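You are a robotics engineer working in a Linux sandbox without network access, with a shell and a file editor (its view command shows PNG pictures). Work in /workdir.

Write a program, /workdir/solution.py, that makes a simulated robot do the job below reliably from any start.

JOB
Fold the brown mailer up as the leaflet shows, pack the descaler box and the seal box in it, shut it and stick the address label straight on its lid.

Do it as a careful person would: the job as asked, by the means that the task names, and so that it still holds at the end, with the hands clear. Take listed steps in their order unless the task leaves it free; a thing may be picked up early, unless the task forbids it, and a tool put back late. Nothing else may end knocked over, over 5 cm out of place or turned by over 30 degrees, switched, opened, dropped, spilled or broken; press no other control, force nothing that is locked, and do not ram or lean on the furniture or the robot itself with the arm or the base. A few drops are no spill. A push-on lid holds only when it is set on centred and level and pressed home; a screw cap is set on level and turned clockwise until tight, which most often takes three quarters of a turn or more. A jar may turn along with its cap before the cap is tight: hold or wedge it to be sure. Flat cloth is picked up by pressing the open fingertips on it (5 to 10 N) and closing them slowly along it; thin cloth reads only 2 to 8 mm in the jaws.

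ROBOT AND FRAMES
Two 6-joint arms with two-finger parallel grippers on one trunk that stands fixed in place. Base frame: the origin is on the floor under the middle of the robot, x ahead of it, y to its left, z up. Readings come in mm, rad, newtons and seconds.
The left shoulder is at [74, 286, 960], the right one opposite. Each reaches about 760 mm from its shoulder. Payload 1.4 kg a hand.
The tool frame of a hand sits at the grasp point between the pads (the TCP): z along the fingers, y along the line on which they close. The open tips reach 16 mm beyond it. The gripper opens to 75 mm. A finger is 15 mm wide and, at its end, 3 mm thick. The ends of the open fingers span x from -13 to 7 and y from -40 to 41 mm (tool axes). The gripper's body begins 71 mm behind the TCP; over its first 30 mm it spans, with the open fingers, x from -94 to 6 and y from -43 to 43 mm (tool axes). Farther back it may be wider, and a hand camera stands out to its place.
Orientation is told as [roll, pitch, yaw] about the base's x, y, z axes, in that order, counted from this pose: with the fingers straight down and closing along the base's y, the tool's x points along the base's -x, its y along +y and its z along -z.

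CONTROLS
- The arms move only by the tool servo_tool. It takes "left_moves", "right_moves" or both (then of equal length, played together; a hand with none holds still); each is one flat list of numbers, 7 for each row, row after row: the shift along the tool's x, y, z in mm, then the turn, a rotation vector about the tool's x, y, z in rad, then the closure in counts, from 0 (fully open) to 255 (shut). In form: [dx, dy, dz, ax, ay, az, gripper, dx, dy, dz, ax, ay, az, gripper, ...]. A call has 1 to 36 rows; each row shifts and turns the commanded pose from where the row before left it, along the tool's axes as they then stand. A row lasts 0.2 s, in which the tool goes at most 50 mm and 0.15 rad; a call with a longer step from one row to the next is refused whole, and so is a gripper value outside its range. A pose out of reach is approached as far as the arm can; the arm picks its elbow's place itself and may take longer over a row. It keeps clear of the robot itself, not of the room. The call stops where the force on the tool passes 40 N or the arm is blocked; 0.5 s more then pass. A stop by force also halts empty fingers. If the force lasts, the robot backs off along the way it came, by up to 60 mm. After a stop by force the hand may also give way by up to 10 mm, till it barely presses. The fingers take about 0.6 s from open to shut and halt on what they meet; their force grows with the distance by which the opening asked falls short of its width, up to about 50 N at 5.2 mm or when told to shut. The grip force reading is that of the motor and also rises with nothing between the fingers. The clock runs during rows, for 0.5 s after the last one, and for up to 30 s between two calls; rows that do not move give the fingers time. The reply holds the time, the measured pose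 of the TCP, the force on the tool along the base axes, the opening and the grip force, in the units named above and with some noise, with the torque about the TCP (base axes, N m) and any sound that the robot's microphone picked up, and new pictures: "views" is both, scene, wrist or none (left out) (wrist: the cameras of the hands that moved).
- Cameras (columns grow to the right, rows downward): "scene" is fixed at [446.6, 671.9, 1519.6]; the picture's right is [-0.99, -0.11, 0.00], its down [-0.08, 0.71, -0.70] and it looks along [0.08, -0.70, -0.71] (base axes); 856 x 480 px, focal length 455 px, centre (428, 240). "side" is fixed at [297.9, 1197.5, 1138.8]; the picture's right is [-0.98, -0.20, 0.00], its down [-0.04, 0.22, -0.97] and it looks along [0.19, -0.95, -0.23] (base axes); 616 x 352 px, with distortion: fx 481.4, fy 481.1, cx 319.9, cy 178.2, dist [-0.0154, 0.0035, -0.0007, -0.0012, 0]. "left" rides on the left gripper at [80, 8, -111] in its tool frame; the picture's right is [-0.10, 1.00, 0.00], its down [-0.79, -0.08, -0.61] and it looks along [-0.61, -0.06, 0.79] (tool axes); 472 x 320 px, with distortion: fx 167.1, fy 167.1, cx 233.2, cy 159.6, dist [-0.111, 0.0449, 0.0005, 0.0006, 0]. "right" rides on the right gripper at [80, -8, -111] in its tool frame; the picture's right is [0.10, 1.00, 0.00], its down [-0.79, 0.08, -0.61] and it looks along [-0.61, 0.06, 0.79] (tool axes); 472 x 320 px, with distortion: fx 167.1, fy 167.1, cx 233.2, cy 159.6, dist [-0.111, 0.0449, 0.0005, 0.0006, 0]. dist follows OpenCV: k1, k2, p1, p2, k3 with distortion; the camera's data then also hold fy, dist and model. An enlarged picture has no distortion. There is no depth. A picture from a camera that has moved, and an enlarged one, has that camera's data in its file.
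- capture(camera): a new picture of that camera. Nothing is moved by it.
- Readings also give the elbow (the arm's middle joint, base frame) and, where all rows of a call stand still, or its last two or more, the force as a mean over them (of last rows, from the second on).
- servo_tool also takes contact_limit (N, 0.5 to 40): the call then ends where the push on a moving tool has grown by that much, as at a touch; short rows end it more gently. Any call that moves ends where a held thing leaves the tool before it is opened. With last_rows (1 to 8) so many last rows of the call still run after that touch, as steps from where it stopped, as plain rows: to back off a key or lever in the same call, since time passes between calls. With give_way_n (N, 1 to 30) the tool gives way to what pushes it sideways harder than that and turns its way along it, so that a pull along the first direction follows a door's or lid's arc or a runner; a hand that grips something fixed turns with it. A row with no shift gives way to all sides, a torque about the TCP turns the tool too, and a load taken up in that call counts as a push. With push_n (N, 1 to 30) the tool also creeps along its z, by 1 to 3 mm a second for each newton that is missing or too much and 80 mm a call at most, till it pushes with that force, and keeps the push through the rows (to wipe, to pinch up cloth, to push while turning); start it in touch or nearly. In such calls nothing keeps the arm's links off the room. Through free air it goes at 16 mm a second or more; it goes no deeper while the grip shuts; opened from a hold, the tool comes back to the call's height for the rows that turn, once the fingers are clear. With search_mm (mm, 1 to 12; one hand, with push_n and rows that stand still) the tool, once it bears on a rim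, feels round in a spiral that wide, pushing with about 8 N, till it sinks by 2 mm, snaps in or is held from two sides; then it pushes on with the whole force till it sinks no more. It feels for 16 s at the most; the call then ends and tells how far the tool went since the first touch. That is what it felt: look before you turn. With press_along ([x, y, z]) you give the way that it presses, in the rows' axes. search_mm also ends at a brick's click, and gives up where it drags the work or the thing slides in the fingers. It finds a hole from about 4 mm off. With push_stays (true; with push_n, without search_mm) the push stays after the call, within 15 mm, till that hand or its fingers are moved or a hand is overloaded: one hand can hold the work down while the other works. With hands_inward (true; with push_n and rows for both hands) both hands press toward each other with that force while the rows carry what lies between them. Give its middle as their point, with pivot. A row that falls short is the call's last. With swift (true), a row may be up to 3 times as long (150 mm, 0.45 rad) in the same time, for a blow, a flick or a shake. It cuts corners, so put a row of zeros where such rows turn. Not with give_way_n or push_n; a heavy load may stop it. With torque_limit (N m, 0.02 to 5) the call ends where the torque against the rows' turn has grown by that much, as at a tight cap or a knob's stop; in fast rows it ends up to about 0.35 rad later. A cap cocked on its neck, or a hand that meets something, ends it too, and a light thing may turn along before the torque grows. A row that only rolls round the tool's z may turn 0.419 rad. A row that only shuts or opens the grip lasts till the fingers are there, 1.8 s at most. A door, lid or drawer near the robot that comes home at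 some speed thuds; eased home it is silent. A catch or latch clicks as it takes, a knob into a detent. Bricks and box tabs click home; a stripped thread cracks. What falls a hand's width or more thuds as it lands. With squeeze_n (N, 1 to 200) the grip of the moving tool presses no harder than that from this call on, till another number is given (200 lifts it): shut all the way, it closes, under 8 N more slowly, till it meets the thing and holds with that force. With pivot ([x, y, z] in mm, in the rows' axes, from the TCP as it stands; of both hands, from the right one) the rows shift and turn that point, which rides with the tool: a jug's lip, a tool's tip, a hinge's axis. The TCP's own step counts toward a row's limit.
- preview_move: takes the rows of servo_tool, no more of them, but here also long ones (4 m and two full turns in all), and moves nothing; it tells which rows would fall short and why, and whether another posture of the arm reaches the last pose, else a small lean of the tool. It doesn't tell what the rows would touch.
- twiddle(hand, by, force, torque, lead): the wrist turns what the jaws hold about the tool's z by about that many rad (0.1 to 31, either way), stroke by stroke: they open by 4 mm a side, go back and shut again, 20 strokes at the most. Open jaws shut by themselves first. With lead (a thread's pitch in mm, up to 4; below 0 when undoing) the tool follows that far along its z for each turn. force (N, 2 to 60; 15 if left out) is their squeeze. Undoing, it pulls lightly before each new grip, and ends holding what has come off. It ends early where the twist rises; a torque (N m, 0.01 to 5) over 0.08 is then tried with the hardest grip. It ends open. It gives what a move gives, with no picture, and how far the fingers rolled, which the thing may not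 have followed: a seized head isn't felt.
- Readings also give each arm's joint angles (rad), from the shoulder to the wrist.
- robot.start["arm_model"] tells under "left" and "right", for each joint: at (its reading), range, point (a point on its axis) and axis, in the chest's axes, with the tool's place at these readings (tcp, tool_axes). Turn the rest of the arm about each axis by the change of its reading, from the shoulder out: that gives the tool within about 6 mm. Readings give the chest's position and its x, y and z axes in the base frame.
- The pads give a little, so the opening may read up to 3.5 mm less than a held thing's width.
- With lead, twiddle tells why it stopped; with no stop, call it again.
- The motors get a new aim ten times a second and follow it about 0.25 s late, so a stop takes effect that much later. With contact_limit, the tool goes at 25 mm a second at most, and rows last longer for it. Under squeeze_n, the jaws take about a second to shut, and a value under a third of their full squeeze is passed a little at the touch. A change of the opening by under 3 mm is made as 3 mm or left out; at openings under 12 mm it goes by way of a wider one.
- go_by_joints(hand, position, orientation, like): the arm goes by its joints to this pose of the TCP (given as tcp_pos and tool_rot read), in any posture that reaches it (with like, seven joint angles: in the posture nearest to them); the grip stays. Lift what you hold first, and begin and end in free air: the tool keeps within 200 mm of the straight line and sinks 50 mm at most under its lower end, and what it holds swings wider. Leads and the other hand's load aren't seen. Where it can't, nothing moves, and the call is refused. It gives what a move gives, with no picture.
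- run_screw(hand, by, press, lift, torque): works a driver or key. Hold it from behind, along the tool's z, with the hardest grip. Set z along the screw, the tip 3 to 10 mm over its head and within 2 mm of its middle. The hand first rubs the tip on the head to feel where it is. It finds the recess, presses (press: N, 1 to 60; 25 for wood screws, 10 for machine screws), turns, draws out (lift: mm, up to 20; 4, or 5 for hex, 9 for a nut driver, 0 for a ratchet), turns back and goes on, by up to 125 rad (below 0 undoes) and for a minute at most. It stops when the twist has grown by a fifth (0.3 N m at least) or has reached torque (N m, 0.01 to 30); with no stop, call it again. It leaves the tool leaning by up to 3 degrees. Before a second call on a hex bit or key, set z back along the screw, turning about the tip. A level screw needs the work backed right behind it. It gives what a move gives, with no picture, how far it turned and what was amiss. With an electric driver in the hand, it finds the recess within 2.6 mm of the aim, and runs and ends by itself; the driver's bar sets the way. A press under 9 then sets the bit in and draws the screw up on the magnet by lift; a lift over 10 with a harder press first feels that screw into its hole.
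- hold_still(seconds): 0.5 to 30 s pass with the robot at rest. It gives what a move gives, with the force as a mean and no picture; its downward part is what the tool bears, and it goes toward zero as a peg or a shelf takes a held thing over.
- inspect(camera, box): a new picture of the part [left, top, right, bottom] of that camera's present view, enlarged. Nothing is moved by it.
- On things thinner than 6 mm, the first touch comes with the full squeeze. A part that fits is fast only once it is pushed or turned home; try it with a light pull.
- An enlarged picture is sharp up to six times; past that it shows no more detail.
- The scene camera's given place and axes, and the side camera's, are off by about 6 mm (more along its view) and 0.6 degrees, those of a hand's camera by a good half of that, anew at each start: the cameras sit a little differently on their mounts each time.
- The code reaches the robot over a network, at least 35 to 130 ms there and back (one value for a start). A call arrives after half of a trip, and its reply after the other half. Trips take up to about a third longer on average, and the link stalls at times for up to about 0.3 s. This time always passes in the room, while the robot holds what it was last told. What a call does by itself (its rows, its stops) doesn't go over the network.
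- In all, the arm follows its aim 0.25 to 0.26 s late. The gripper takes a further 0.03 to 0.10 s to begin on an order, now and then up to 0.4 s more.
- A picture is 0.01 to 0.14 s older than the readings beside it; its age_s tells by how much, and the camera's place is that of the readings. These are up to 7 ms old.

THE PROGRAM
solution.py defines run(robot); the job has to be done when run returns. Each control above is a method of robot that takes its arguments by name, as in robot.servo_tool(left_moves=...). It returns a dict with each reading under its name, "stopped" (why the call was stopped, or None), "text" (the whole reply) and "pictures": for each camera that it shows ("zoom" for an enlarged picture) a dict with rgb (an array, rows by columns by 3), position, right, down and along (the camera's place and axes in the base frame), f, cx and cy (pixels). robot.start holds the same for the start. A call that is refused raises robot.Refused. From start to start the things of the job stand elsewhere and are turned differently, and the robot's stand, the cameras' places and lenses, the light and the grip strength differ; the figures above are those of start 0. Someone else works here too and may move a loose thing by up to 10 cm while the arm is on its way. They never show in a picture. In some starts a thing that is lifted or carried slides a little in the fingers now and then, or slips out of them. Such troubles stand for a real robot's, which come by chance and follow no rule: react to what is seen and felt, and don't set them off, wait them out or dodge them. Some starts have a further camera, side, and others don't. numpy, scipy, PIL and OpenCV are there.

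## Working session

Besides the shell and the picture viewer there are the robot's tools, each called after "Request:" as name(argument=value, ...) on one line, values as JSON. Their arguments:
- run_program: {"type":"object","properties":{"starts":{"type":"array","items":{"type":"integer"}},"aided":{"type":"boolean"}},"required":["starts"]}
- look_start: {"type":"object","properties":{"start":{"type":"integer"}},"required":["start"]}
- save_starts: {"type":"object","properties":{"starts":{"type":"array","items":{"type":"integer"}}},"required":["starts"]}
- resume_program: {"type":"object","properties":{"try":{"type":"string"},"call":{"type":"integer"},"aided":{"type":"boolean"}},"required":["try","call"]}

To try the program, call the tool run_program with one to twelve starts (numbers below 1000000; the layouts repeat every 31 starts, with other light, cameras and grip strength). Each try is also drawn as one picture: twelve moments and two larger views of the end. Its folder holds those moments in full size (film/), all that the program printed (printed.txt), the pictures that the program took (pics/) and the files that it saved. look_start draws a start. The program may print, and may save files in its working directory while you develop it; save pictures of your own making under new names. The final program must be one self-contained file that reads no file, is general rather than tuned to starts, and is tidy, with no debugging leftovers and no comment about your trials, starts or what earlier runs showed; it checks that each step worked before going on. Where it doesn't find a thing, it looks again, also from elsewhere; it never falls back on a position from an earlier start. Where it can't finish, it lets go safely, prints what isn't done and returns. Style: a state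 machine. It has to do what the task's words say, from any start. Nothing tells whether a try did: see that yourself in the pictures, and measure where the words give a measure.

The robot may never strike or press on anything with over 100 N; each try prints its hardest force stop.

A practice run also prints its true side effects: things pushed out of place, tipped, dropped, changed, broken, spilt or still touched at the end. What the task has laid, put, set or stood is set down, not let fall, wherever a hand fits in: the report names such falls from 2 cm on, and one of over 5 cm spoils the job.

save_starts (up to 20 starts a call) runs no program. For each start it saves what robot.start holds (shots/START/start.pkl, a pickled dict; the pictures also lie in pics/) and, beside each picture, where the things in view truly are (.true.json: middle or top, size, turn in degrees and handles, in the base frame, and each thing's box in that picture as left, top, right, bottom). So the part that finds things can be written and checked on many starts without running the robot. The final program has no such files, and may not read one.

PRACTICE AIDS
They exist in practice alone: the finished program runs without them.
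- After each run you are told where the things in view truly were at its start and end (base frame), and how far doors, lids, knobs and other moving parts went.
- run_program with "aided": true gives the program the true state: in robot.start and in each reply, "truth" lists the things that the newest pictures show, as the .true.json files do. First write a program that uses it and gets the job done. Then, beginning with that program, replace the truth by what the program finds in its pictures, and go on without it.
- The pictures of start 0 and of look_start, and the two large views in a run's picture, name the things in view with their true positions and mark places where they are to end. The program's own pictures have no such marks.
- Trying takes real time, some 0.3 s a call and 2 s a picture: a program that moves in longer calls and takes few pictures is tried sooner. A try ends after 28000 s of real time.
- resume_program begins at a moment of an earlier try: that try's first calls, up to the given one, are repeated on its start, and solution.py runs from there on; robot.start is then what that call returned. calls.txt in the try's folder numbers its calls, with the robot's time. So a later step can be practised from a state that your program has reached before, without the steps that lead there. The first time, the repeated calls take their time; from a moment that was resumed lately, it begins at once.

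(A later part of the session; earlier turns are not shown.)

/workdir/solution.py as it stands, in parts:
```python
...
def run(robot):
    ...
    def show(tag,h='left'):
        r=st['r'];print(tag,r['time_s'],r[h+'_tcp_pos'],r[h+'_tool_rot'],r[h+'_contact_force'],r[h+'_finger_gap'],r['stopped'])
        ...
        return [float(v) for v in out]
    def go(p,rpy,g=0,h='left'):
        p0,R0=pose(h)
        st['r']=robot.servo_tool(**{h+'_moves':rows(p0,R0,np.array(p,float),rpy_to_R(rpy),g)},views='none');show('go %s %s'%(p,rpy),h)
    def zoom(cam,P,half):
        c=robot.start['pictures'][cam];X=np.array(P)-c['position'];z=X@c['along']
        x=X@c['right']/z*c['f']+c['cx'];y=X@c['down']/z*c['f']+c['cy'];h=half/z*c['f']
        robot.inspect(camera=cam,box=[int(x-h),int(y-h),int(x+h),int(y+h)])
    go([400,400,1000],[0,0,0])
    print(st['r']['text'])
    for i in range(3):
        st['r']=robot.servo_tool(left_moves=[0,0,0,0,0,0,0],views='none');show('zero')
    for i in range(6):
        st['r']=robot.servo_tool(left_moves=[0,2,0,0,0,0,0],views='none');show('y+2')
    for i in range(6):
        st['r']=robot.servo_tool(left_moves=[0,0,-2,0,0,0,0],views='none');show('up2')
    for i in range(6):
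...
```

```bash
cd /workdir; cat > src/kin.py <<'EOF'
import numpy as np
from scipy.spatial.transform import Rotation as Rot
R_DOWN=np.diag([-1.,1.,-1.])
def rpy_to_R(rpy): return Rot.from_euler('xyz',rpy).as_matrix()@R_DOWN
def R_to_rpy(R): return Rot.from_matrix(R@R_DOWN.T).as_euler('xyz')
def rv(v): return Rot.from_rotvec(v).as_matrix()
def logR(R): return Rot.from_matrix(R).as_rotvec()
BASE={'left':np.array([60.,300.,960.]),'right':np.array([60.,-300.,960.])}
LO=np.array([-2.583,-1.536,.035,-1.536,.035,-2.059]);HI=np.array([3.019,2.059,3.054,1.536,3.107,2.059])
L1,L2,L3,L4,OFF,BEND=264.,252.3,74.,166.5,43.3,.2402
def ik(h,p,R):
    """six joint angles, in a convention common to both arms (q0: heading of the arm's plane), or None"""
    W=p-L4*R[:,2]-OFF*R[:,0]-BASE[h]
    a=np.arctan2(W[1],W[0]);e=np.array([np.cos(a),np.sin(a),0]);n=np.array([-e[1],e[0],0])
    z=R[:,2];ph=np.arctan2(z@e,z[2])%(2*np.pi)
    q6=np.arccos(np.clip(-(z@n),-1,1))
    r=np.hypot(W[0],W[1])-20-L3*np.sin(ph);hh=W[2]-L3*np.cos(ph)
    c=(r*r+hh*hh-L1*L1-L2*L2)/(2*L1*L2)
    if abs(c)>1: return None
    el=np.arccos(c);q2=np.arctan2(r,hh)-np.arctan2(L2*np.sin(el),L1+L2*np.cos(el));q4=el+BEND
    q5=ph-q2-q4
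    x0=np.cos(ph)*e-np.sin(ph)*np.array([0,0,1.]);y0=np.cross(z,x0)
    q7=np.arctan2(R[:,0]@y0,R[:,0]@x0)
    return np.array([a,q2,q4,q5,q6,q7])
def margin(h,p,R):
    q=ik(h,p,R)
    if q is None: return -1.
    return min((q[1:]-LO[1:]).min(),(HI[1:]-q[1:]).min(),q[2]-BEND-.25)
def fk(h,q):
    a,q2,q4,q5,q6,q7=q;e=np.array([np.cos(a),np.sin(a),0]);n=np.array([-e[1],e[0],0]);up=np.array([0,0,1.])
    d=lambda t:np.sin(t)*e+np.cos(t)*up
    S=BASE[h]+20*e;E=S+L1*d(q2);V=E+L2*d(q2+q4-BEND);ph=q2+q4+q5;W=V+L3*d(ph)
    z=d(ph)*np.sin(q6)-n*np.cos(q6);x0=d(ph+np.pi/2);y0=np.cross(z,x0)
    x=x0*np.cos(q7)+y0*np.sin(q7);R=np.column_stack([x,np.cross(z,x),z])
    return W+L4*z+OFF*x,R,(S,E,V,W)
EOF
python3 - <<'EOF'
import sys; sys.path.insert(0,'/workdir/src')
from kin import *
import pickle
np.set_printoptions(precision=3,suppress=True)
for i in (0,1,2,3,17,26):
  s=pickle.load(open(f'shots/{i}/start.pkl','rb'))
  for h in('left','right'):
    p=np.array(s[h+'_tcp_pos']);R=rpy_to_R(s[h+'_tool_rot']);q=ik(h,p,R)
    print(h,p,s[h+'_tool_rot'],q,s[h+'_joint angles'],np.abs(fk(h,q)[0]-p).max().round(3),s['arm_model'][h]['point'][0],s['chest position'])
for P in ([350,520,900],[330,560,900],[300,600,920]):
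  print([round(margin('left',np.array(P),rpy_to_R([0,0,y])),2) for y in (-.8,-.2,0,.7,1.4,2.5)])
EOF
```

```text
left [270.9  37.9 969.8] [0.0, -0.005, -0.002] [-0.803  0.356  1.443  1.339  1.574 -0.8  ] [0.801, 0.36, 0.0, 1.44, 1.34, 1.574, 0.799] 0.0 [60.0, 300.0, -40.9] [-0.0, 0.1, 960.0]
right [ 225.6 -505.   994.2] [-0.016, -0.002, 0.0] [-0.77   0.067  1.699  1.363  1.561 -0.77 ] [-0.77, 0.068, 0.0, 1.698, 1.361, 1.581, -0.768] 0.0 [60.0, -300.0, -40.9] [-0.0, 0.1, 960.0]
left [302.8 143.1 969.4] [0.0, -0.007, 0.0] [-0.503  0.201  1.644  1.291  1.574 -0.503] [0.503, 0.204, 0.0, 1.641, 1.29, 1.574, 0.503] 0.0 [60.0, 300.0, -40.9] [-0.0, -0.1, 960.0]
right [ 272.3 -454.1  970.4] [-0.016, -0.002, -0.002] [-0.536  0.091  1.767  1.273  1.558 -0.534] [-0.534, 0.094, 0.0, 1.765, 1.272, 1.585, -0.532] 0.0 [60.0, -300.0, -40.9] [-0.0, -0.1, 960.0]
left [330.1 217.  968.1] [0.002, 0.004, 0.002] [-0.259  0.203  1.649  1.295  1.572 -0.261] [0.258, 0.204, 0.0, 1.646, 1.295, 1.573, 0.26] 0.0 [60.0, 300.0, -40.9] [0.1, -0.0, 960.1]
right [ 279.5 -437.3 1012.9] [-0.016, 0.0, -0.004] [-0.474  0.092  1.597  1.445  1.557 -0.47 ] [-0.473, 0.094, 0.0, 1.597, 1.443, 1.585, -0.469] 0.0 [60.0, -300.0, -40.9] [0.1, -0.0, 960.1]
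left [309.9 122.6 969.3] [-0.009, 0.0, -0.004] [-0.541  0.266  1.564  1.307  1.563 -0.537] [0.539, 0.269, 0.0, 1.562, 1.307, 1.564, 0.538] 0.0 [60.0, 300.0, -40.9] [0.0, -0.2, 960.0]
right [ 270.9 -451.2  967. ] [-0.01, 0.005, 0.001] [-0.53   0.09   1.783  1.268  1.56  -0.531] [-0.529, 0.094, 0.0, 1.78, 1.269, 1.583, -0.531] 0.0 [60.0, -300.0, -40.9] [0.0, -0.2, 960.0]
left [297.7 150.8 969.3] [-0.003, 0.004, 0.002] [-0.486  0.177  1.674  1.292  1.566 -0.488] [0.485, 0.18, 0.0, 1.672, 1.292, 1.566, 0.487] 0.0 [60.0, 300.0, -40.9] [0.1, -0.2, 960.1]
right [ 304.3 -135.8  968.6] [0.007, 0.001, 0.002] [0.516 0.223 1.621 1.295 1.577 0.514] [0.515, 0.225, 0.0, 1.618, 1.297, 1.564, 0.511] 0.0 [60.0, -300.0, -40.9] [0.1, -0.2, 960.1]
left [ 300.2  146.9 1000.5] [-0.005, 0.0, 0.0] [-0.493  0.192  1.533  1.415  1.566 -0.493] [0.492, 0.194, 0.0, 1.532, 1.414, 1.567, 0.492] 0.0 [60.0, 300.0, -40.9] [-0.2, -0.0, 960.0]
right [263.8 -67.8 968.1] [0.002, 0.004, 0.006] [0.753 0.258 1.58  1.305 1.575 0.747] [0.75, 0.26, 0.0, 1.578, 1.306, 1.567, 0.747] 0.0 [60.0, -300.0, -40.9] [-0.2, -0.0, 960.0]
[np.float64(0.45), np.float64(0.41), np.float64(0.4), np.float64(0.38), np.float64(0.4), np.float64(0.33)]
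[np.float64(0.44), np.float64(0.39), np.float64(0.38), np.float64(0.36), np.float64(0.37), np.float64(0.44)]
[np.float64(0.36), np.float64(0.31), np.float64(0.29), np.float64(0.26), np.float64(0.27), np.float64(0.35)]
```

```bash
cd /workdir
python3 - <<'EOF'
s=open('solution.py').read()
a=s.index("    go([400,400,1000]")
s=s[:a]+'''    go([350,400,900],[0,0,0])
    for i in range(2):
        st['r']=robot.servo_tool(left_moves=[0,0,0,0,0,0,0],views='none');show('zero')
    for i in range(5):
        st['r']=robot.servo_tool(left_moves=[0,0,-2,0,0,0,0],views='none');show('up2')
    for i in range(5):
        st['r']=robot.servo_tool(left_moves=[0,0,2,0,0,0,0],views='none');show('dn2')
    for i in range(5):
        st['r']=robot.servo_tool(left_moves=[-2,0,0,0,0,0,0],views='none');show('x+2')
    for d in (20,-20,20,-20):
        st['r']=robot.servo_tool(left_moves=[0,0,-d,0,0,0,0],views='none');show('up%d'%d)
    P=[300,600,920]
    go(P,[0,0,-.2]);zoom('side',np.add(P,[20,0,70]),130);zoom('side',np.add(P,[20,0,30]),60)
    go(P,[0,0,1.37]);zoom('side',np.add(P,[0,0,70]),130);zoom('side',np.add(P,[0,0,30]),60)
    go(P,[0,0,1.37],255);zoom('side',np.add(P,[0,0,30]),60)
    robot.inspect(camera='left',box=[150,110,320,250])
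'''
open('solution.py','w').write(s)
EOF
```

```text
(no output)
```

Request:
run_program(starts=[0])

```text
start 0: the program ran to its end; ended at 28 s after 31 calls; force stops 0; side effects: none; picture: runs/006_start0/film.png
truly, at the start (base frame, mm): brown mailer middle [424.0, 115.0, 741.0], turned -84.0 degrees; descaler box middle [561.0, -416.0, 762.0], turned -17.0 degrees; brown mailer inside top [428.0, 115.0, 743.0], turned -84.0 degrees; seal box middle [586.0, -335.0, 761.0], turned -17.0 degrees; address label middle [616.0, -241.0, 827.0], turned -17.0 degrees; brown mailer right front ear middle [345.0, -16.0, 741.0], turned to -0.0 degrees (shut 90.0, open 0.0); brown mailer front wall middle [332.0, 106.0, 741.0], turned to 0.0 degrees (shut 90.0, open 0.0); brown mailer right outer wall middle [437.0, -15.0, 741.0], turned to 0.0 degrees (shut 90.0, open 0.0); brown mailer right wall top middle [440.0, -49.0, 741.0], turned to 0.0 degrees (shut 90.0, open 0.0); brown mailer left front ear middle [321.0, 228.0, 741.0], turned to -0.0 degrees (shut 90.0, open 0.0); brown mailer right inner wall middle [443.0, -84.0, 741.0], turned to 0.0 degrees (shut 90.0, open 0.0); brown mailer left outer wall middle [412.0, 244.0, 741.0], turned to 0.0 degrees (shut 90.0, open 0.0); brown mailer right back ear middle [527.0, 2.0, 741.0], turned to 0.0 degrees (shut 90.0, open 0.0); brown mailer back wall middle [517.0, 124.0, 741.0], turned to -0.0 degrees (shut 90.0, open 0.0); brown mailer left wall top middle [408.0, 279.0, 741.0], turned to 0.0 degrees (shut 90.0, open 0.0); brown mailer left inner wall middle [405.0, 313.0, 741.0], turned to 0.0 degrees (shut 90.0, open 0.0)
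truly, at the end (base frame, mm): brown mailer middle [424.0, 115.0, 741.0], turned -84.0 degrees; descaler box middle [561.0, -416.0, 762.0], turned -17.0 degrees; brown mailer inside top [428.0, 115.0, 743.0], turned -84.0 degrees; seal box middle [586.0, -335.0, 761.0], turned -17.0 degrees; address label middle [616.0, -241.0, 827.0], turned -17.0 degrees; brown mailer left inner wall middle [405.0, 313.0, 741.0], turned to 0.0 degrees (shut 90.0, open 0.0); brown mailer left wall top middle [408.0, 279.0, 741.0], turned to 0.0 degrees (shut 90.0, open 0.0); brown mailer left front ear middle [321.0, 228.0, 741.0], turned to -0.0 degrees (shut 90.0, open 0.0); brown mailer left outer wall middle [412.0, 244.0, 741.0], turned to 0.0 degrees (shut 90.0, open 0.0); brown mailer left back ear middle [504.0, 245.0, 741.0], turned to 0.0 degrees (shut 90.0, open 0.0)
truly, parts that move: brown mailer right front ear turns from 90 (shut) to 0 (open) degrees: -0 at the start, -0 to -0 on the way, -0 at the end; brown mailer front wall turns from 90 (shut) to 0 (open) degrees: 0 at the start, 0 to 0 on the way, 0 at the end; brown mailer right outer wall turns from 90 (shut) to 0 (open) degrees: 0 at the start, 0 to 0 on the way, 0 at the end; brown mailer right wall top turns from 90 (shut) to 0 (open) degrees: 0 at the start, 0 to 0 on the way, 0 at the end; brown mailer left front ear turns from 90 (shut) to 0 (open) degrees: -0 at the start, -0 to -0 on the way, -0 at the end; brown mailer right inner wall turns from 90 (shut) to 0 (open) degrees: 0 at the start, 0 to 0 on the way, 0 at the end; brown mailer left outer wall turns from 90 (shut) to 0 (open) degrees: 0 at the start, 0 to 0 on the way, 0 at the end; brown mailer right back ear turns from 90 (shut) to 0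 (open) degrees: 0 at the start, 0 to 0 on the way, 0 at the end
go [350, 400, 900] [0, 0, 0] 3.2 [348.6, 404.5, 900.2] [0.014, 0.007, 0.002] [-1.5, -0.1, -0.4] 75.0 None
zero 4.0 [348.6, 404.4, 900.3] [0.014, 0.007, 0.002] [0.1, -0.5, 0.1] 75.0 None
zero 4.9 [348.6, 404.4, 900.3] [0.014, 0.007, 0.002] [-1.3, -0.5, -0.4] 75.0 None
up2 5.7 [349.5, 404.2, 901.3] [0.014, 0.005, 0.0] [-0.5, -0.3, -0.3] 75.0 None
up2 6.5 [350.2, 404.1, 903.3] [0.014, 0.005, 0.0] [-0.4, 0.1, -0.4] 75.0 None
up2 7.3 [350.2, 403.7, 904.6] [0.014, 0.005, -0.002] [0.3, 0.0, -0.3] 75.0 None
up2 8.1 [350.3, 403.7, 905.8] [0.014, 0.007, -0.002] [0.2, 0.6, -0.7] 75.0 None
up2 9.0 [350.2, 403.5, 907.1] [0.012, 0.009, -0.002] [-0.4, -0.4, 0.4] 75.0 None
dn2 9.8 [350.4, 403.6, 907.0] [0.014, 0.009, -0.002] [0.7, 0.2, -0.5] 75.0 None
dn2 10.6 [350.4, 403.6, 905.2] [0.014, 0.007, -0.002] [0.5, 0.0, 0.5] 75.0 None
dn2 11.4 [350.7, 403.6, 904.3] [0.014, 0.003, -0.002] [2.7, 1.3, -0.1] 75.0 None
dn2 12.2 [349.8, 403.5, 901.7] [0.014, 0.003, -0.002] [0.7, 0.3, 0.4] 75.0 None
dn2 13.1 [349.4, 403.2, 900.7] [0.014, 0.005, -0.002] [-1.1, 0.1, 0.3] 75.0 None
x+2 13.9 [349.4, 403.2, 900.7] [0.014, 0.005, -0.002] [0.1, 0.6, 0.8] 75.0 None
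x+2 14.7 [351.5, 403.6, 900.2] [0.014, 0.005, -0.002] [-2.7, 0.6, -1.0] 75.0 None
x+2 15.5 [354.4, 404.3, 901.2] [0.016, 0.0, -0.002] [0.4, -0.2, -1.3] 75.0 None
x+2 16.3 [356.3, 403.2, 900.3] [0.016, 0.002, -0.002] [0.6, 0.2, 0.4] 75.0 None
x+2 17.1 [358.2, 403.6, 900.8] [0.016, 0.0, 0.0] [-1.4, 0.5, -0.7] 75.0 None
up20 18.0 [357.5, 404.7, 915.5] [0.012, 0.012, 0.002] [-0.2, -0.6, -1.2] 75.0 None
up-20 18.8 [358.9, 403.9, 902.4] [0.016, -0.004, -0.002] [1.0, 1.6, 0.5] 75.0 None
up20 19.6 [358.1, 403.3, 917.5] [0.012, 0.013, -0.002] [0.4, 0.0, -0.1] 75.0 None
up-20 20.4 [360.4, 403.5, 903.7] [0.016, -0.004, 0.0] [-0.1, -0.1, 0.3] 75.0 None
go [300, 600, 920] [0, 0, -0.2] 22.5 [301.0, 597.3, 915.5] [-0.007, 0.002, -0.201] [0.5, 0.2, 0.1] 75.0 None
go [300, 600, 920] [0, 0, 1.37] 26.2 [300.1, 598.7, 915.5] [0.002, 0.01, 1.365] [1.7, 1.7, -0.4] 75.0 None
go [300, 600, 920] [0, 0, 1.37] 27.8 [299.6, 600.6, 918.7] [-0.004, 0.005, 1.373] [-0.7, -0.3, 0.0] 0.0 None
```

```bash
cd /workdir; cat > mont.py <<'EOF'
import sys,glob,cv2,numpy as np,os
# usage: mont.py [run|-] cols scale pattern... ; makes pics/m.png
def last(): return sorted(glob.glob('/workdir/runs/*'))[-1]
run=last() if sys.argv[1]=='-' else glob.glob('/workdir/runs/%s*'%sys.argv[1])[0]
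cols=int(sys.argv[2]);sc=float(sys.argv[3]);fs=[]
for p in sys.argv[4:]: fs+=sorted(glob.glob(os.path.join(run,p)))
ims=[]
for f in fs:
    im=cv2.imread(f);im=cv2.resize(im,None,fx=sc,fy=sc,interpolation=cv2.INTER_AREA);cv2.putText(im,os.path.basename(f)[:-4],(3,14),0,.5,(0,255,255),1);ims.append(im)
H=max(i.shape[0] for i in ims);W=max(i.shape[1] for i in ims)
o=np.zeros((H*((len(ims)+cols-1)//cols),W*cols,3),np.uint8)
for k,im in enumerate(ims): o[k//cols*H:k//cols*H+im.shape[0],k%cols*W:k%cols*W+im.shape[1]]=im
cv2.imwrite('/workdir/pics/m.png',o);print(run,len(ims),o.shape)
EOF
python3 mont.py - 2 1 'pics/*zoom.png'; head -12 $(ls -d runs/* | tail -1)/printed.txt
```

```text
/workdir/runs/006_start0 6 (1059, 1232, 3)
go [350, 400, 900] [0, 0, 0] 3.2 [348.6, 404.5, 900.2] [0.014, 0.007, 0.002] [-1.5, -0.1, -0.4] 75.0 None
zero 4.0 [348.6, 404.4, 900.3] [0.014, 0.007, 0.002] [0.1, -0.5, 0.1] 75.0 None
zero 4.9 [348.6, 404.4, 900.3] [0.014, 0.007, 0.002] [-1.3, -0.5, -0.4] 75.0 None
up2 5.7 [349.5, 404.2, 901.3] [0.014, 0.005, 0.0] [-0.5, -0.3, -0.3] 75.0 None
up2 6.5 [350.2, 404.1, 903.3] [0.014, 0.005, 0.0] [-0.4, 0.1, -0.4] 75.0 None
up2 7.3 [350.2, 403.7, 904.6] [0.014, 0.005, -0.002] [0.3, 0.0, -0.3] 75.0 None
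up2 8.1 [350.3, 403.7, 905.8] [0.014, 0.007, -0.002] [0.2, 0.6, -0.7] 75.0 None
up2 9.0 [350.2, 403.5, 907.1] [0.012, 0.009, -0.002] [-0.4, -0.4, 0.4] 75.0 None
dn2 9.8 [350.4, 403.6, 907.0] [0.014, 0.009, -0.002] [0.7, 0.2, -0.5] 75.0 None
dn2 10.6 [350.4, 403.6, 905.2] [0.014, 0.007, -0.002] [0.5, 0.0, 0.5] 75.0 None
dn2 11.4 [350.7, 403.6, 904.3] [0.014, 0.003, -0.002] [2.7, 1.3, -0.1] 75.0 None
dn2 12.2 [349.8, 403.5, 901.7] [0.014, 0.003, -0.002] [0.7, 0.3, 0.4] 75.0 None
```

View /workdir/pics/m.png

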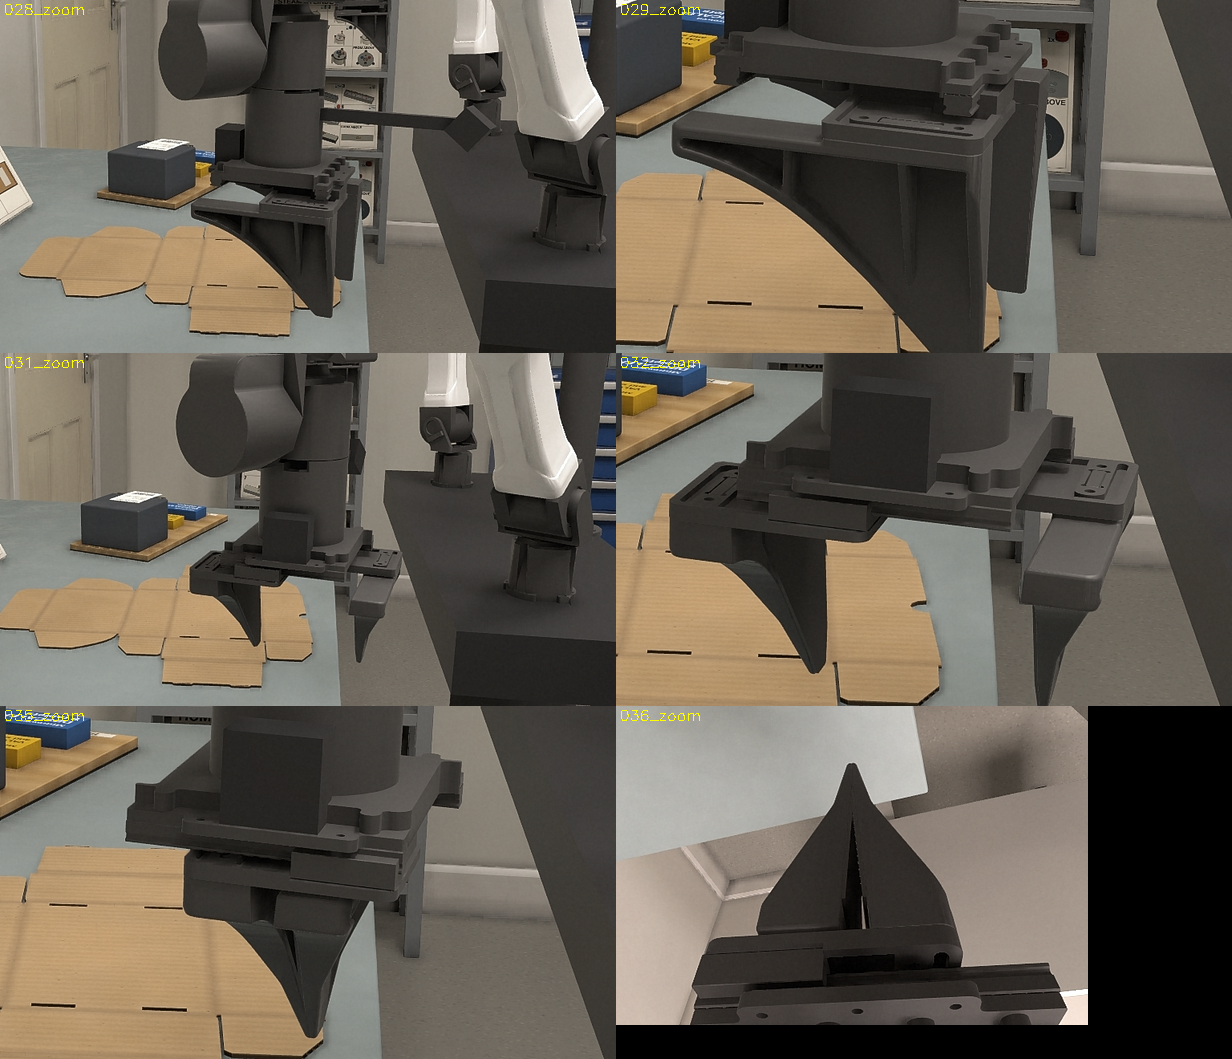

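```bash
cd /workdir
cat > src/dev.py <<'EOF'
from kin import *
import pickle,cv2
np.set_printoptions(precision=1,suppress=True,linewidth=200)
A=lambda *v:np.array(v,float)
D=np.radians
def frame(z,x):
    z=np.array(z,float);z/=np.linalg.norm(z);x=np.array(x,float);x=x-z*(x@z);x/=np.linalg.norm(x)
    return np.column_stack([x,np.cross(z,x),z])
SHORT={'front wall':'F','back wall':'B','right front ear':'rfe','left front ear':'lfe','right back ear':'rbe','left back ear':'lbe','right outer wall':'RO','left outer wall':'LO','right wall top':'RT','left wall top':'LT','right inner wall':'RI','left inner wall':'LI','lid':'LID','right lid wing':'rw','left lid wing':'lw'}
class Dev:
    def __init__(s,robot,cmd=None):
        s.robot=robot;s.r=robot.start;s.log=[]
        s.cmd=cmd or {h:[*s.meas(h),int(round(255*(1-s.r[h+'_finger_gap']/75)))] for h in('left','right')}
        s.cams={k:v for k,v in robot.start['pictures'].items()};s.n=0;s.truth=s.r.get('truth')
    def meas(s,h): return np.array(s.r[h+'_tcp_pos']),rpy_to_R(s.r[h+'_tool_rot'])
    def got(s,r):
        s.n+=1
        if 'left_tcp_pos' in r: s.r=r
        if r.get('truth'): s.truth=r['truth']
        return r
    def things(s):
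        t=s.truth;t=t['things'] if isinstance(t,dict) else t
        return {x['name']:x for x in t or []}
    def M(s):
        t=s.things()['brown mailer'];y=D(t['yaw'])
        return A(*t['centre'][:2],740),rv([0,0,y])
    def angles(s):
        th=s.things();m=th.get('brown mailer',{})
        return '%s y%s t%s '%([int(v) for v in m.get('centre',[])],m.get('yaw'),m.get('tilt'))+' '.join('%s=%d'%(SHORT.get(n[13:],n[13:]),t['now']) for n,t in sorted(th.items()) if 'now' in t and abs(t['now'])>=1)
    def show(s,tag,*hs):
        o='#%d %s'%(s.n,tag)
        for h in hs:
            p,R=s.meas(h);o+=' | %s %s e%s F%s g%.1f'%(h[0],p,p-s.cmd[h][0],np.array(s.r[h+'_contact_force']),s.r[h+'_finger_gap'])
        print(o,s.r['stopped'] or '','|',s.angles() if s.truth else '',[l for l in s.r['text'].split('\n') if 'sound' in l or 'heard' in l] or '')
    def path(s,v=30,w=.12,tag=None,opts={},**ways):
        """ways: hand -> list of (p,R,g)"""
        K=max(len(x) for x in ways.values());rows={h:[] for h in ways}
        cur={h:list(s.cmd[h]) for h in ways}
        for k in range(K):
            tg={h:ways[h][min(k,len(ways[h])-1)] for h in ways};n=1
            for h in ways:
                n=max(n,int(np.ceil(max(np.linalg.norm(tg[h][0]-cur[h][0])/v,np.linalg.norm(logR(cur[h][1].T@tg[h][1]))/w)-1e-9)))
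            for h in ways:
                p0,R0,g0=cur[h];p1,R1,g1=tg[h];ww=logR(R0.T@R1);R=R0
                if margin(h,p1,R1)<0: print('!! unreachable',h,p1,np.degrees(ik(h,p1,R1)) if ik(h,p1,R1) is not None else None)
                for i in range(n):
                    rows[h].append([float(x) for x in list(R.T@(p1-p0)/n)+list(ww/n)+[g1]]);R=R@rv(ww/n)
                cur[h]=[np.array(p1,float),R1,g1]
        N=len(next(iter(rows.values())))
        for a in range(0,N,36):
            r=s.got(s.robot.servo_tool(views='none',**{h+'_moves':sum(rows[h][a:a+36],[]) for h in ways},**opts))
            if r['stopped']:
                for h in ways: cur[h][:2]=s.meas(h)
                break
        for h in ways: s.cmd[h]=cur[h]
        if tag: s.show(tag,*ways)
        return r
    def zoom(s,cam,P,half,aspect=1.3):
        c=s.cams[cam];X=np.array(P)-c['position'];z=X@c['along']
        x=X@c['right']/z*c['f']+c['cx'];y=X@c['down']/z*c['f']+c['cy'];h=half/z*c['f']
        H,W=c['rgb'].shape[:2]
        return s.got(s.robot.inspect(camera=cam,box=[int(max(0,x-h*aspect)),int(max(0,y-h)),int(min(W,x+h*aspect)),int(min(H,y+h))]))
    def save(s,name):
        pickle.dump((s.cmd,s.cams,s.n),open('/workdir/state_%s.pkl'%name,'wb'));print('saved',name,'at call',s.n)
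    def load(s,name):
        s.cmd,s.cams,s.n=pickle.load(open('/workdir/state_%s.pkl'%name,'rb'))
EOF
cat > solution.py <<'EOF'
import sys; sys.path.insert(0,'/workdir/src')
from dev import *
def run(robot):
    d=Dev(robot);O,M=d.M();W=lambda *p:O+M@A(*p);U,V,Z=M.T
    Rr=frame(-Z+.45*A(.7,.7,0),A(.7,-.7,0))
    tip=A(0,0,16)
    t=D(55);Rl=frame(U*np.sin(t)-Z*np.cos(t),-V)
    lo=A(0,37.5*np.sign(-Rl[2,1]),16)
    L=lambda u,z,g=0:(W(u,0,z)-Rl@lo,Rl,g)
    Rp=lambda z:(W(40,0,z)-Rr@tip,Rr,255)
    d.path(left=[L(-255,150),L(-255,40)],right=[(A(330,-200,950),Rr,255),Rp(60)],tag='above')
    for z in (20,10,5,0,-5,-10,-15): d.path(right=[Rp(z)],v=10,tag='r%d'%z)
    for z in (20,10,5,0,-5): d.path(left=[L(-255,z)],v=10,tag='l%d'%z)
    d.zoom('scene',W(-130,0,40),170)
    for u in (-245,-235,-230,-225,-220): d.path(left=[L(u,-5)],v=5,tag='u%d'%u)
    d.zoom('side',W(-200,0,30),80)
    for u,z in ((-220,0),(-220,5),(-219,10),(-216,20),(-210,30),(-200,40)): d.path(left=[L(u,z)],v=5,tag='u%d z%d'%(u,z))
    d.zoom('scene',W(-130,0,40),170);d.show('end')
    d.got(robot.capture(camera='left'))
    d.save('a')
EOF
```

```text
(no output)
```

Request:
run_program(starts=[0], aided=true)

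```text
start 0: the program ran to its end; ended at 27 s after 28 calls; force stops 0; side effects: none; picture: runs/007_start0/film.png
truly, at the start (base frame, mm): brown mailer middle [424.0, 115.0, 741.0], turned -84.0 degrees; descaler box middle [561.0, -416.0, 762.0], turned -17.0 degrees; brown mailer inside top [428.0, 115.0, 743.0], turned -84.0 degrees; seal box middle [586.0, -335.0, 761.0], turned -17.0 degrees; address label middle [616.0, -241.0, 827.0], turned -17.0 degrees; brown mailer right front ear middle [345.0, -16.0, 741.0], turned to -0.0 degrees (shut 90.0, open 0.0); brown mailer front wall middle [332.0, 106.0, 741.0], turned to 0.0 degrees (shut 90.0, open 0.0); brown mailer right outer wall middle [437.0, -15.0, 741.0], turned to 0.0 degrees (shut 90.0, open 0.0); brown mailer right wall top middle [440.0, -49.0, 741.0], turned to 0.0 degrees (shut 90.0, open 0.0); brown mailer left front ear middle [321.0, 228.0, 741.0], turned to -0.0 degrees (shut 90.0, open 0.0); brown mailer right inner wall middle [443.0, -84.0, 741.0], turned to 0.0 degrees (shut 90.0, open 0.0); brown mailer left outer wall middle [412.0, 244.0, 741.0], turned to 0.0 degrees (shut 90.0, open 0.0); brown mailer right back ear middle [527.0, 2.0, 741.0], turned to 0.0 degrees (shut 90.0, open 0.0); brown mailer back wall middle [517.0, 124.0, 741.0], turned to -0.0 degrees (shut 90.0, open 0.0); brown mailer left wall top middle [408.0, 279.0, 741.0], turned to 0.0 degrees (shut 90.0, open 0.0); brown mailer left inner wall middle [405.0, 313.0, 741.0], turned to 0.0 degrees (shut 90.0, open 0.0)
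truly, at the end (base frame, mm): brown mailer middle [424.0, 115.0, 741.0], turned -84.0 degrees; descaler box middle [561.0, -416.0, 762.0], turned -17.0 degrees; brown mailer inside top [428.0, 115.0, 743.0], turned -84.0 degrees; seal box middle [586.0, -335.0, 761.0], turned -17.0 degrees; address label middle [616.0, -241.0, 827.0], turned -17.0 degrees; brown mailer left inner wall middle [405.0, 313.0, 741.0], turned to 0.0 degrees (shut 90.0, open 0.0); brown mailer left wall top middle [408.0, 279.0, 741.0], turned to 0.0 degrees (shut 90.0, open 0.0); brown mailer left outer wall middle [412.0, 244.0, 741.0], turned to 0.0 degrees (shut 90.0, open 0.0); brown mailer right inner wall middle [443.0, -84.0, 741.0], turned to 0.0 degrees (shut 90.0, open 0.0); brown mailer left front ear middle [321.0, 228.0, 741.0], turned to -0.0 degrees (shut 90.0, open 0.0); brown mailer left back ear middle [504.0, 245.0, 741.0], turned to 0.0 degrees (shut 90.0, open 0.0); brown mailer right wall top middle [440.0, -49.0, 741.0], turned to 0.0 degrees (shut 90.0, open 0.0); brown mailer right front ear middle [345.0, -16.0, 741.0], turned to -0.0 degrees (shut 90.0, open 0.0); brown mailer right outer wall middle [437.0, -15.0, 741.0], turned to 0.0 degrees (shut 90.0, open 0.0); brown mailer front wall middle [332.0, 106.0, 741.0], turned to 0.0 degrees (shut 90.0, open 0.0); brown mailer left lid wing middle [598.0, 242.0, 741.0], turned to 0.0 degrees (shut 90.0, open 0.0)
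truly, parts that move: brown mailer right front ear turns from 90 (shut) to 0 (open) degrees: -0 at the start, -0 to -0 on the way, -0 at the end; brown mailer front wall turns from 90 (shut) to 0 (open) degrees: 0 at the start, 0 to 0 on the way, 0 at the end; brown mailer right outer wall turns from 90 (shut) to 0 (open) degrees: 0 at the start, 0 to 0 on the way, 0 at the end; brown mailer right wall top turns from 90 (shut) to 0 (open) degrees: 0 at the start, 0 to 0 on the way, 0 at the end; brown mailer left front ear turns from 90 (shut) to 0 (open) degrees: -0 at the start, -0 to -0 on the way, -0 at the end; brown mailer right inner wall turns from 90 (shut) to 0 (open) degrees: 0 at the start, 0 to 0 on the way, 0 at the end; brown mailer left outer wall turns from 90 (shut) to 0 (open) degrees: 0 at the start, 0 to 0 on the way, 0 at the end; brown mailer right back ear turns from 90 (shut) to 0 (open) degrees: 0 at the start, 0 to 0 on the way, 0 at the end
, 741] y-84.0 t0  
#3 r10 | r [ 329.9 -199.4  900.9] e[ -93.7 -270.   136.3] F[0.1 0.2 0.7] g0.0  | [424, 115, 741] y-84.0 t0  
#4 r5 | r [ 330.2 -199.6  897. ] e[ -93.4 -270.2  137.4] F[-0.4 -0.1  1.5] g0.0  | [424, 115, 741] y-84.0 t0  
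#5 r0 | r [ 329.4 -199.7  892. ] e[ -94.2 -270.3  137.4] F[-0.3  0.4  1. ] g0.0  | [424, 115, 741] y-84.0 t0  
#6 r-5 | r [ 330.2 -199.7  886.8] e[ -93.4 -270.3  137.2] F[0.5 0.6 0.1] g0.0  | [424, 115, 741] y-84.0 t0  
#7 r-10 | r [ 330.7 -199.   880.9] e[ -92.9 -269.6  136.3] F[-1.3 -0.8  0.8] g0.0  | [424, 115, 741] y-84.0 t0  
#8 r-15 | r [ 330.9 -199.9  876. ] e[ -92.7 -270.5  136.4] F[ 0.2 -0.1  0.5] g0.0  | [424, 115, 741] y-84.0 t0  
#9 l20 | l [393.8 348.4 913.8] e[ -4.4 -11.8 113.9] F[ 1.4 -0.2  0.2] g75.0  | [424, 115, 741] y-84.0 t0  
#10 l10 | l [393.5 348.3 902.5] e[ -4.7 -11.9 112.6] F[0.4 0.6 0.2] g75.0  | [424, 115, 741] y-84.0 t0  
#11 l5 | l [393.6 349.3 897.6] e[ -4.6 -10.9 112.7] F[ 0.  -0.3  0.6] g75.0  | [424, 115, 741] y-84.0 t0  
#12 l0 | l [393.5 348.6 893.1] e[ -4.7 -11.6 113.2] F[0.2 1.3 0.5] g75.0  | [424, 115, 741] y-84.0 t0  
#13 l-5 | l [392.2 348.8 888.1] e[ -6.  -11.4 113.2] F[ 1.4 -0.2 -0.8] g75.0  | [424, 115, 741] y-84.0 t0  
#15 u-245 | l [391.6 340.3 883.1] e[ -7.7 -10.  108.2] F[ 0.9  1.6 -0.5] g75.0  | [424, 115, 741] y-84.0 t0  
#16 u-235 | l [393.1 331.2 883.2] e[ -7.2  -9.2 108.3] F[ 1.2 -0.2 -1.3] g75.0  | [424, 115, 741] y-84.0 t0  
#17 u-230 | l [394.1 326.  883.2] e[ -6.7  -9.4 108.3] F[ 1.8  2.2 -1.4] g75.0  | [424, 115, 741] y-84.0 t0  
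#18 u-225 | l [394.6 320.7 884.2] e[ -6.8  -9.7 109.3] F[-0.1  1.7 -0.1] g75.0  | [424, 115, 741] y-84.0 t0  
#19 u-220 | l [395.1 316.9 882.6] e[ -6.8  -8.5 107.7] F[1.2 0.4 0.4] g75.0  | [424, 115, 741] y-84.0 t0  
#21 u-220 z0 | l [394.5 316.1 886.2] e[ -7.4  -9.3 106.3] F[0.4 0.8 0.2] g75.0  | [424, 115, 741] y-84.0 t0  
#22 u-220 z5 | l [395.  315.8 891.7] e[ -6.9  -9.6 106.8] F[ 0.1  0.8 -1.3] g75.0  | [424, 115, 741] y-84.0 t0  
#23 u-219 z10 | l [395.2 313.3 896.2] e[ -6.8 -11.1 106.3] F[ 0.5  0.1 -1. ] g75.0  | [424, 115, 741] y-84.0 t0  
#24 u-216 z20 | l [395.7 310.9 906.3] e[ -6.6 -10.6 106.4] F[-1.6 -0.4  0.1] g75.0  | [424, 115, 741] y-84.0 t0  
#25 u-210 z30 | l [396.8 303.9 915.8] e[ -6.1 -11.6 105.9] F[ 0.  -0.2 -1.1] g75.0  | [424, 115, 741] y-84.0 t0  
#26 u-200 z40 | l [398.4 294.5 927.5] e[ -5.6 -11.  107.6] F[-0.2 -0.3  0. ] g75.0  | [424, 115, 741] y-84.0 t0  
#27 end  | [424, 115, 741] y-84.0 t0  
saved a at call 28
```

```bash
cd /workdir; python3 mont.py - 2 .8 'pics/*zoom.png' 'pics/0[1-9]*left.png'; head -14 $(ls -d runs/* | tail -1)/printed.txt
```

```text
/workdir/runs/007_start0 4 (768, 1370, 3)
!! unreachable left [398.2 360.2 929.9] [28.6 45.3 71.1 92.3 40.9 36. ]
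#1 above | l [392.7 348.3 931.3] e[ -5.5 -11.9 111.4] F[-2.8 -1.9 -0.5] g75.0 | r [ 327.9 -200.2  949.3] e[ -95.7 -270.8  134.7] F[0.4 0.6 0.3] g0.0  | [424, 115, 741] y-84.0 t0  
#2 r20 | r [ 329.4 -199.3  911.9] e[ -94.2 -269.9  137.3] F[0.6 0.7 1.5] g0.0  | [424, 115, 741] y-84.0 t0  
#3 r10 | r [ 329.9 -199.4  900.9] e[ -93.7 -270.   136.3] F[0.1 0.2 0.7] g0.0  | [424, 115, 741] y-84.0 t0  
#4 r5 | r [ 330.2 -199.6  897. ] e[ -93.4 -270.2  137.4] F[-0.4 -0.1  1.5] g0.0  | [424, 115, 741] y-84.0 t0  
#5 r0 | r [ 329.4 -199.7  892. ] e[ -94.2 -270.3  137.4] F[-0.3  0.4  1. ] g0.0  | [424, 115, 741] y-84.0 t0  
#6 r-5 | r [ 330.2 -199.7  886.8] e[ -93.4 -270.3  137.2] F[0.5 0.6 0.1] g0.0  | [424, 115, 741] y-84.0 t0  
#7 r-10 | r [ 330.7 -199.   880.9] e[ -92.9 -269.6  136.3] F[-1.3 -0.8  0.8] g0.0  | [424, 115, 741] y-84.0 t0  
#8 r-15 | r [ 330.9 -199.9  876. ] e[ -92.7 -270.5  136.4] F[ 0.2 -0.1  0.5] g0.0  | [424, 115, 741] y-84.0 t0  
#9 l20 | l [393.8 348.4 913.8] e[ -4.4 -11.8 113.9] F[ 1.4 -0.2  0.2] g75.0  | [424, 115, 741] y-84.0 t0  
#10 l10 | l [393.5 348.3 902.5] e[ -4.7 -11.9 112.6] F[0.4 0.6 0.2] g75.0  | [424, 115, 741] y-84.0 t0  
#11 l5 | l [393.6 349.3 897.6] e[ -4.6 -10.9 112.7] F[ 0.  -0.3  0.6] g75.0  | [424, 115, 741] y-84.0 t0  
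#12 l0 | l [393.5 348.6 893.1] e[ -4.7 -11.6 113.2] F[0.2 1.3 0.5] g75.0  | [424, 115, 741] y-84.0 t0  
#13 l-5 | l [392.2 348.8 888.1] e[ -6.  -11.4 113.2] F[ 1.4 -0.2 -0.8] g75.0  | [424, 115, 741] y-84.0 t0  
```

View /workdir/pics/m.png

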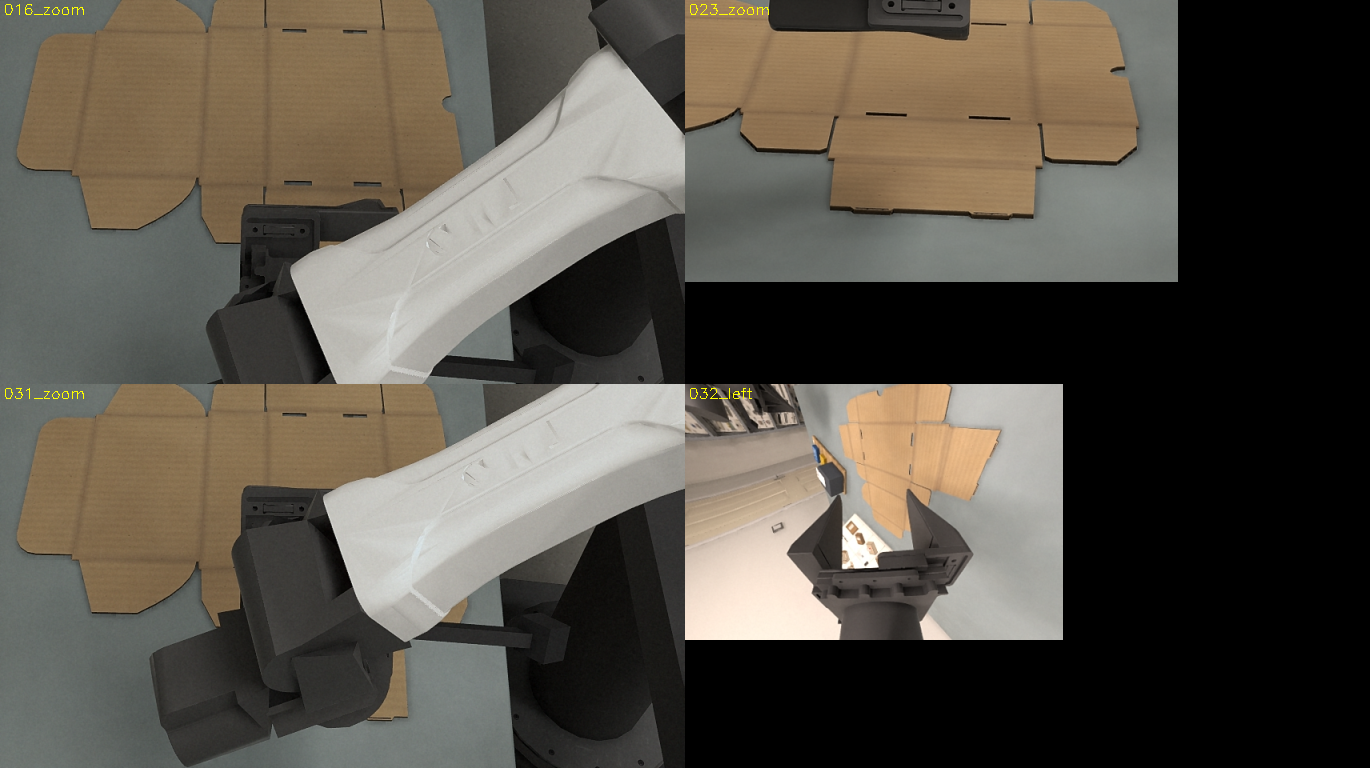

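```bash
cd /workdir; python3 - <<'EOF'
s=open('src/dev.py').read()
s=s.replace("""        if 'left_tcp_pos' in r: s.r=r
""","""        if 'left_tcp_pos' in r:
            s.r=r
            extra={k:v for k,v in r.items() if k not in KNOWN and not k.startswith(('left_','right_')) and 'joints allow' not in k}
            if extra: print('   extra',extra)
""")
s=s.replace("class Dev:","KNOWN={'stopped','text','time_s','pictures','truth','chest position','chest axes'}\nclass Dev:")
s=s.replace("""'%s y%s t%s '%([int(v) for v in m.get('centre',[])],m.get('yaw'),m.get('tilt'))""","""'%s y%d t%d '%(','.join(str(int(v)) for v in m.get('centre',[])),m.get('yaw',0),m.get('tilt',0))""")
s=s.replace(""",[l for l in s.r['text'].split('\\n') if 'sound' in l or 'heard' in l] or '')""",")")
s=s.replace("o+=' | %s %s e%s F%s g%.1f'%(h[0],p,p-s.cmd[h][0],np.array(s.r[h+'_contact_force']),s.r[h+'_finger_gap'])","f=lambda v:','.join('%.0f'%x for x in v);o+=' |%s e%s F%s g%.0f'%(h[0],f(p-s.cmd[h][0]),f(s.r[h+'_contact_force']),s.r[h+'_finger_gap'])")
open('src/dev.py','w').write(s)
s=open('solution.py').read()
s=s.replace("L(-255,150),L(-255,40)","L(-255,90),L(-255,40)")
open('solution.py','w').write(s)
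EOF
```

```text
(no output)
```

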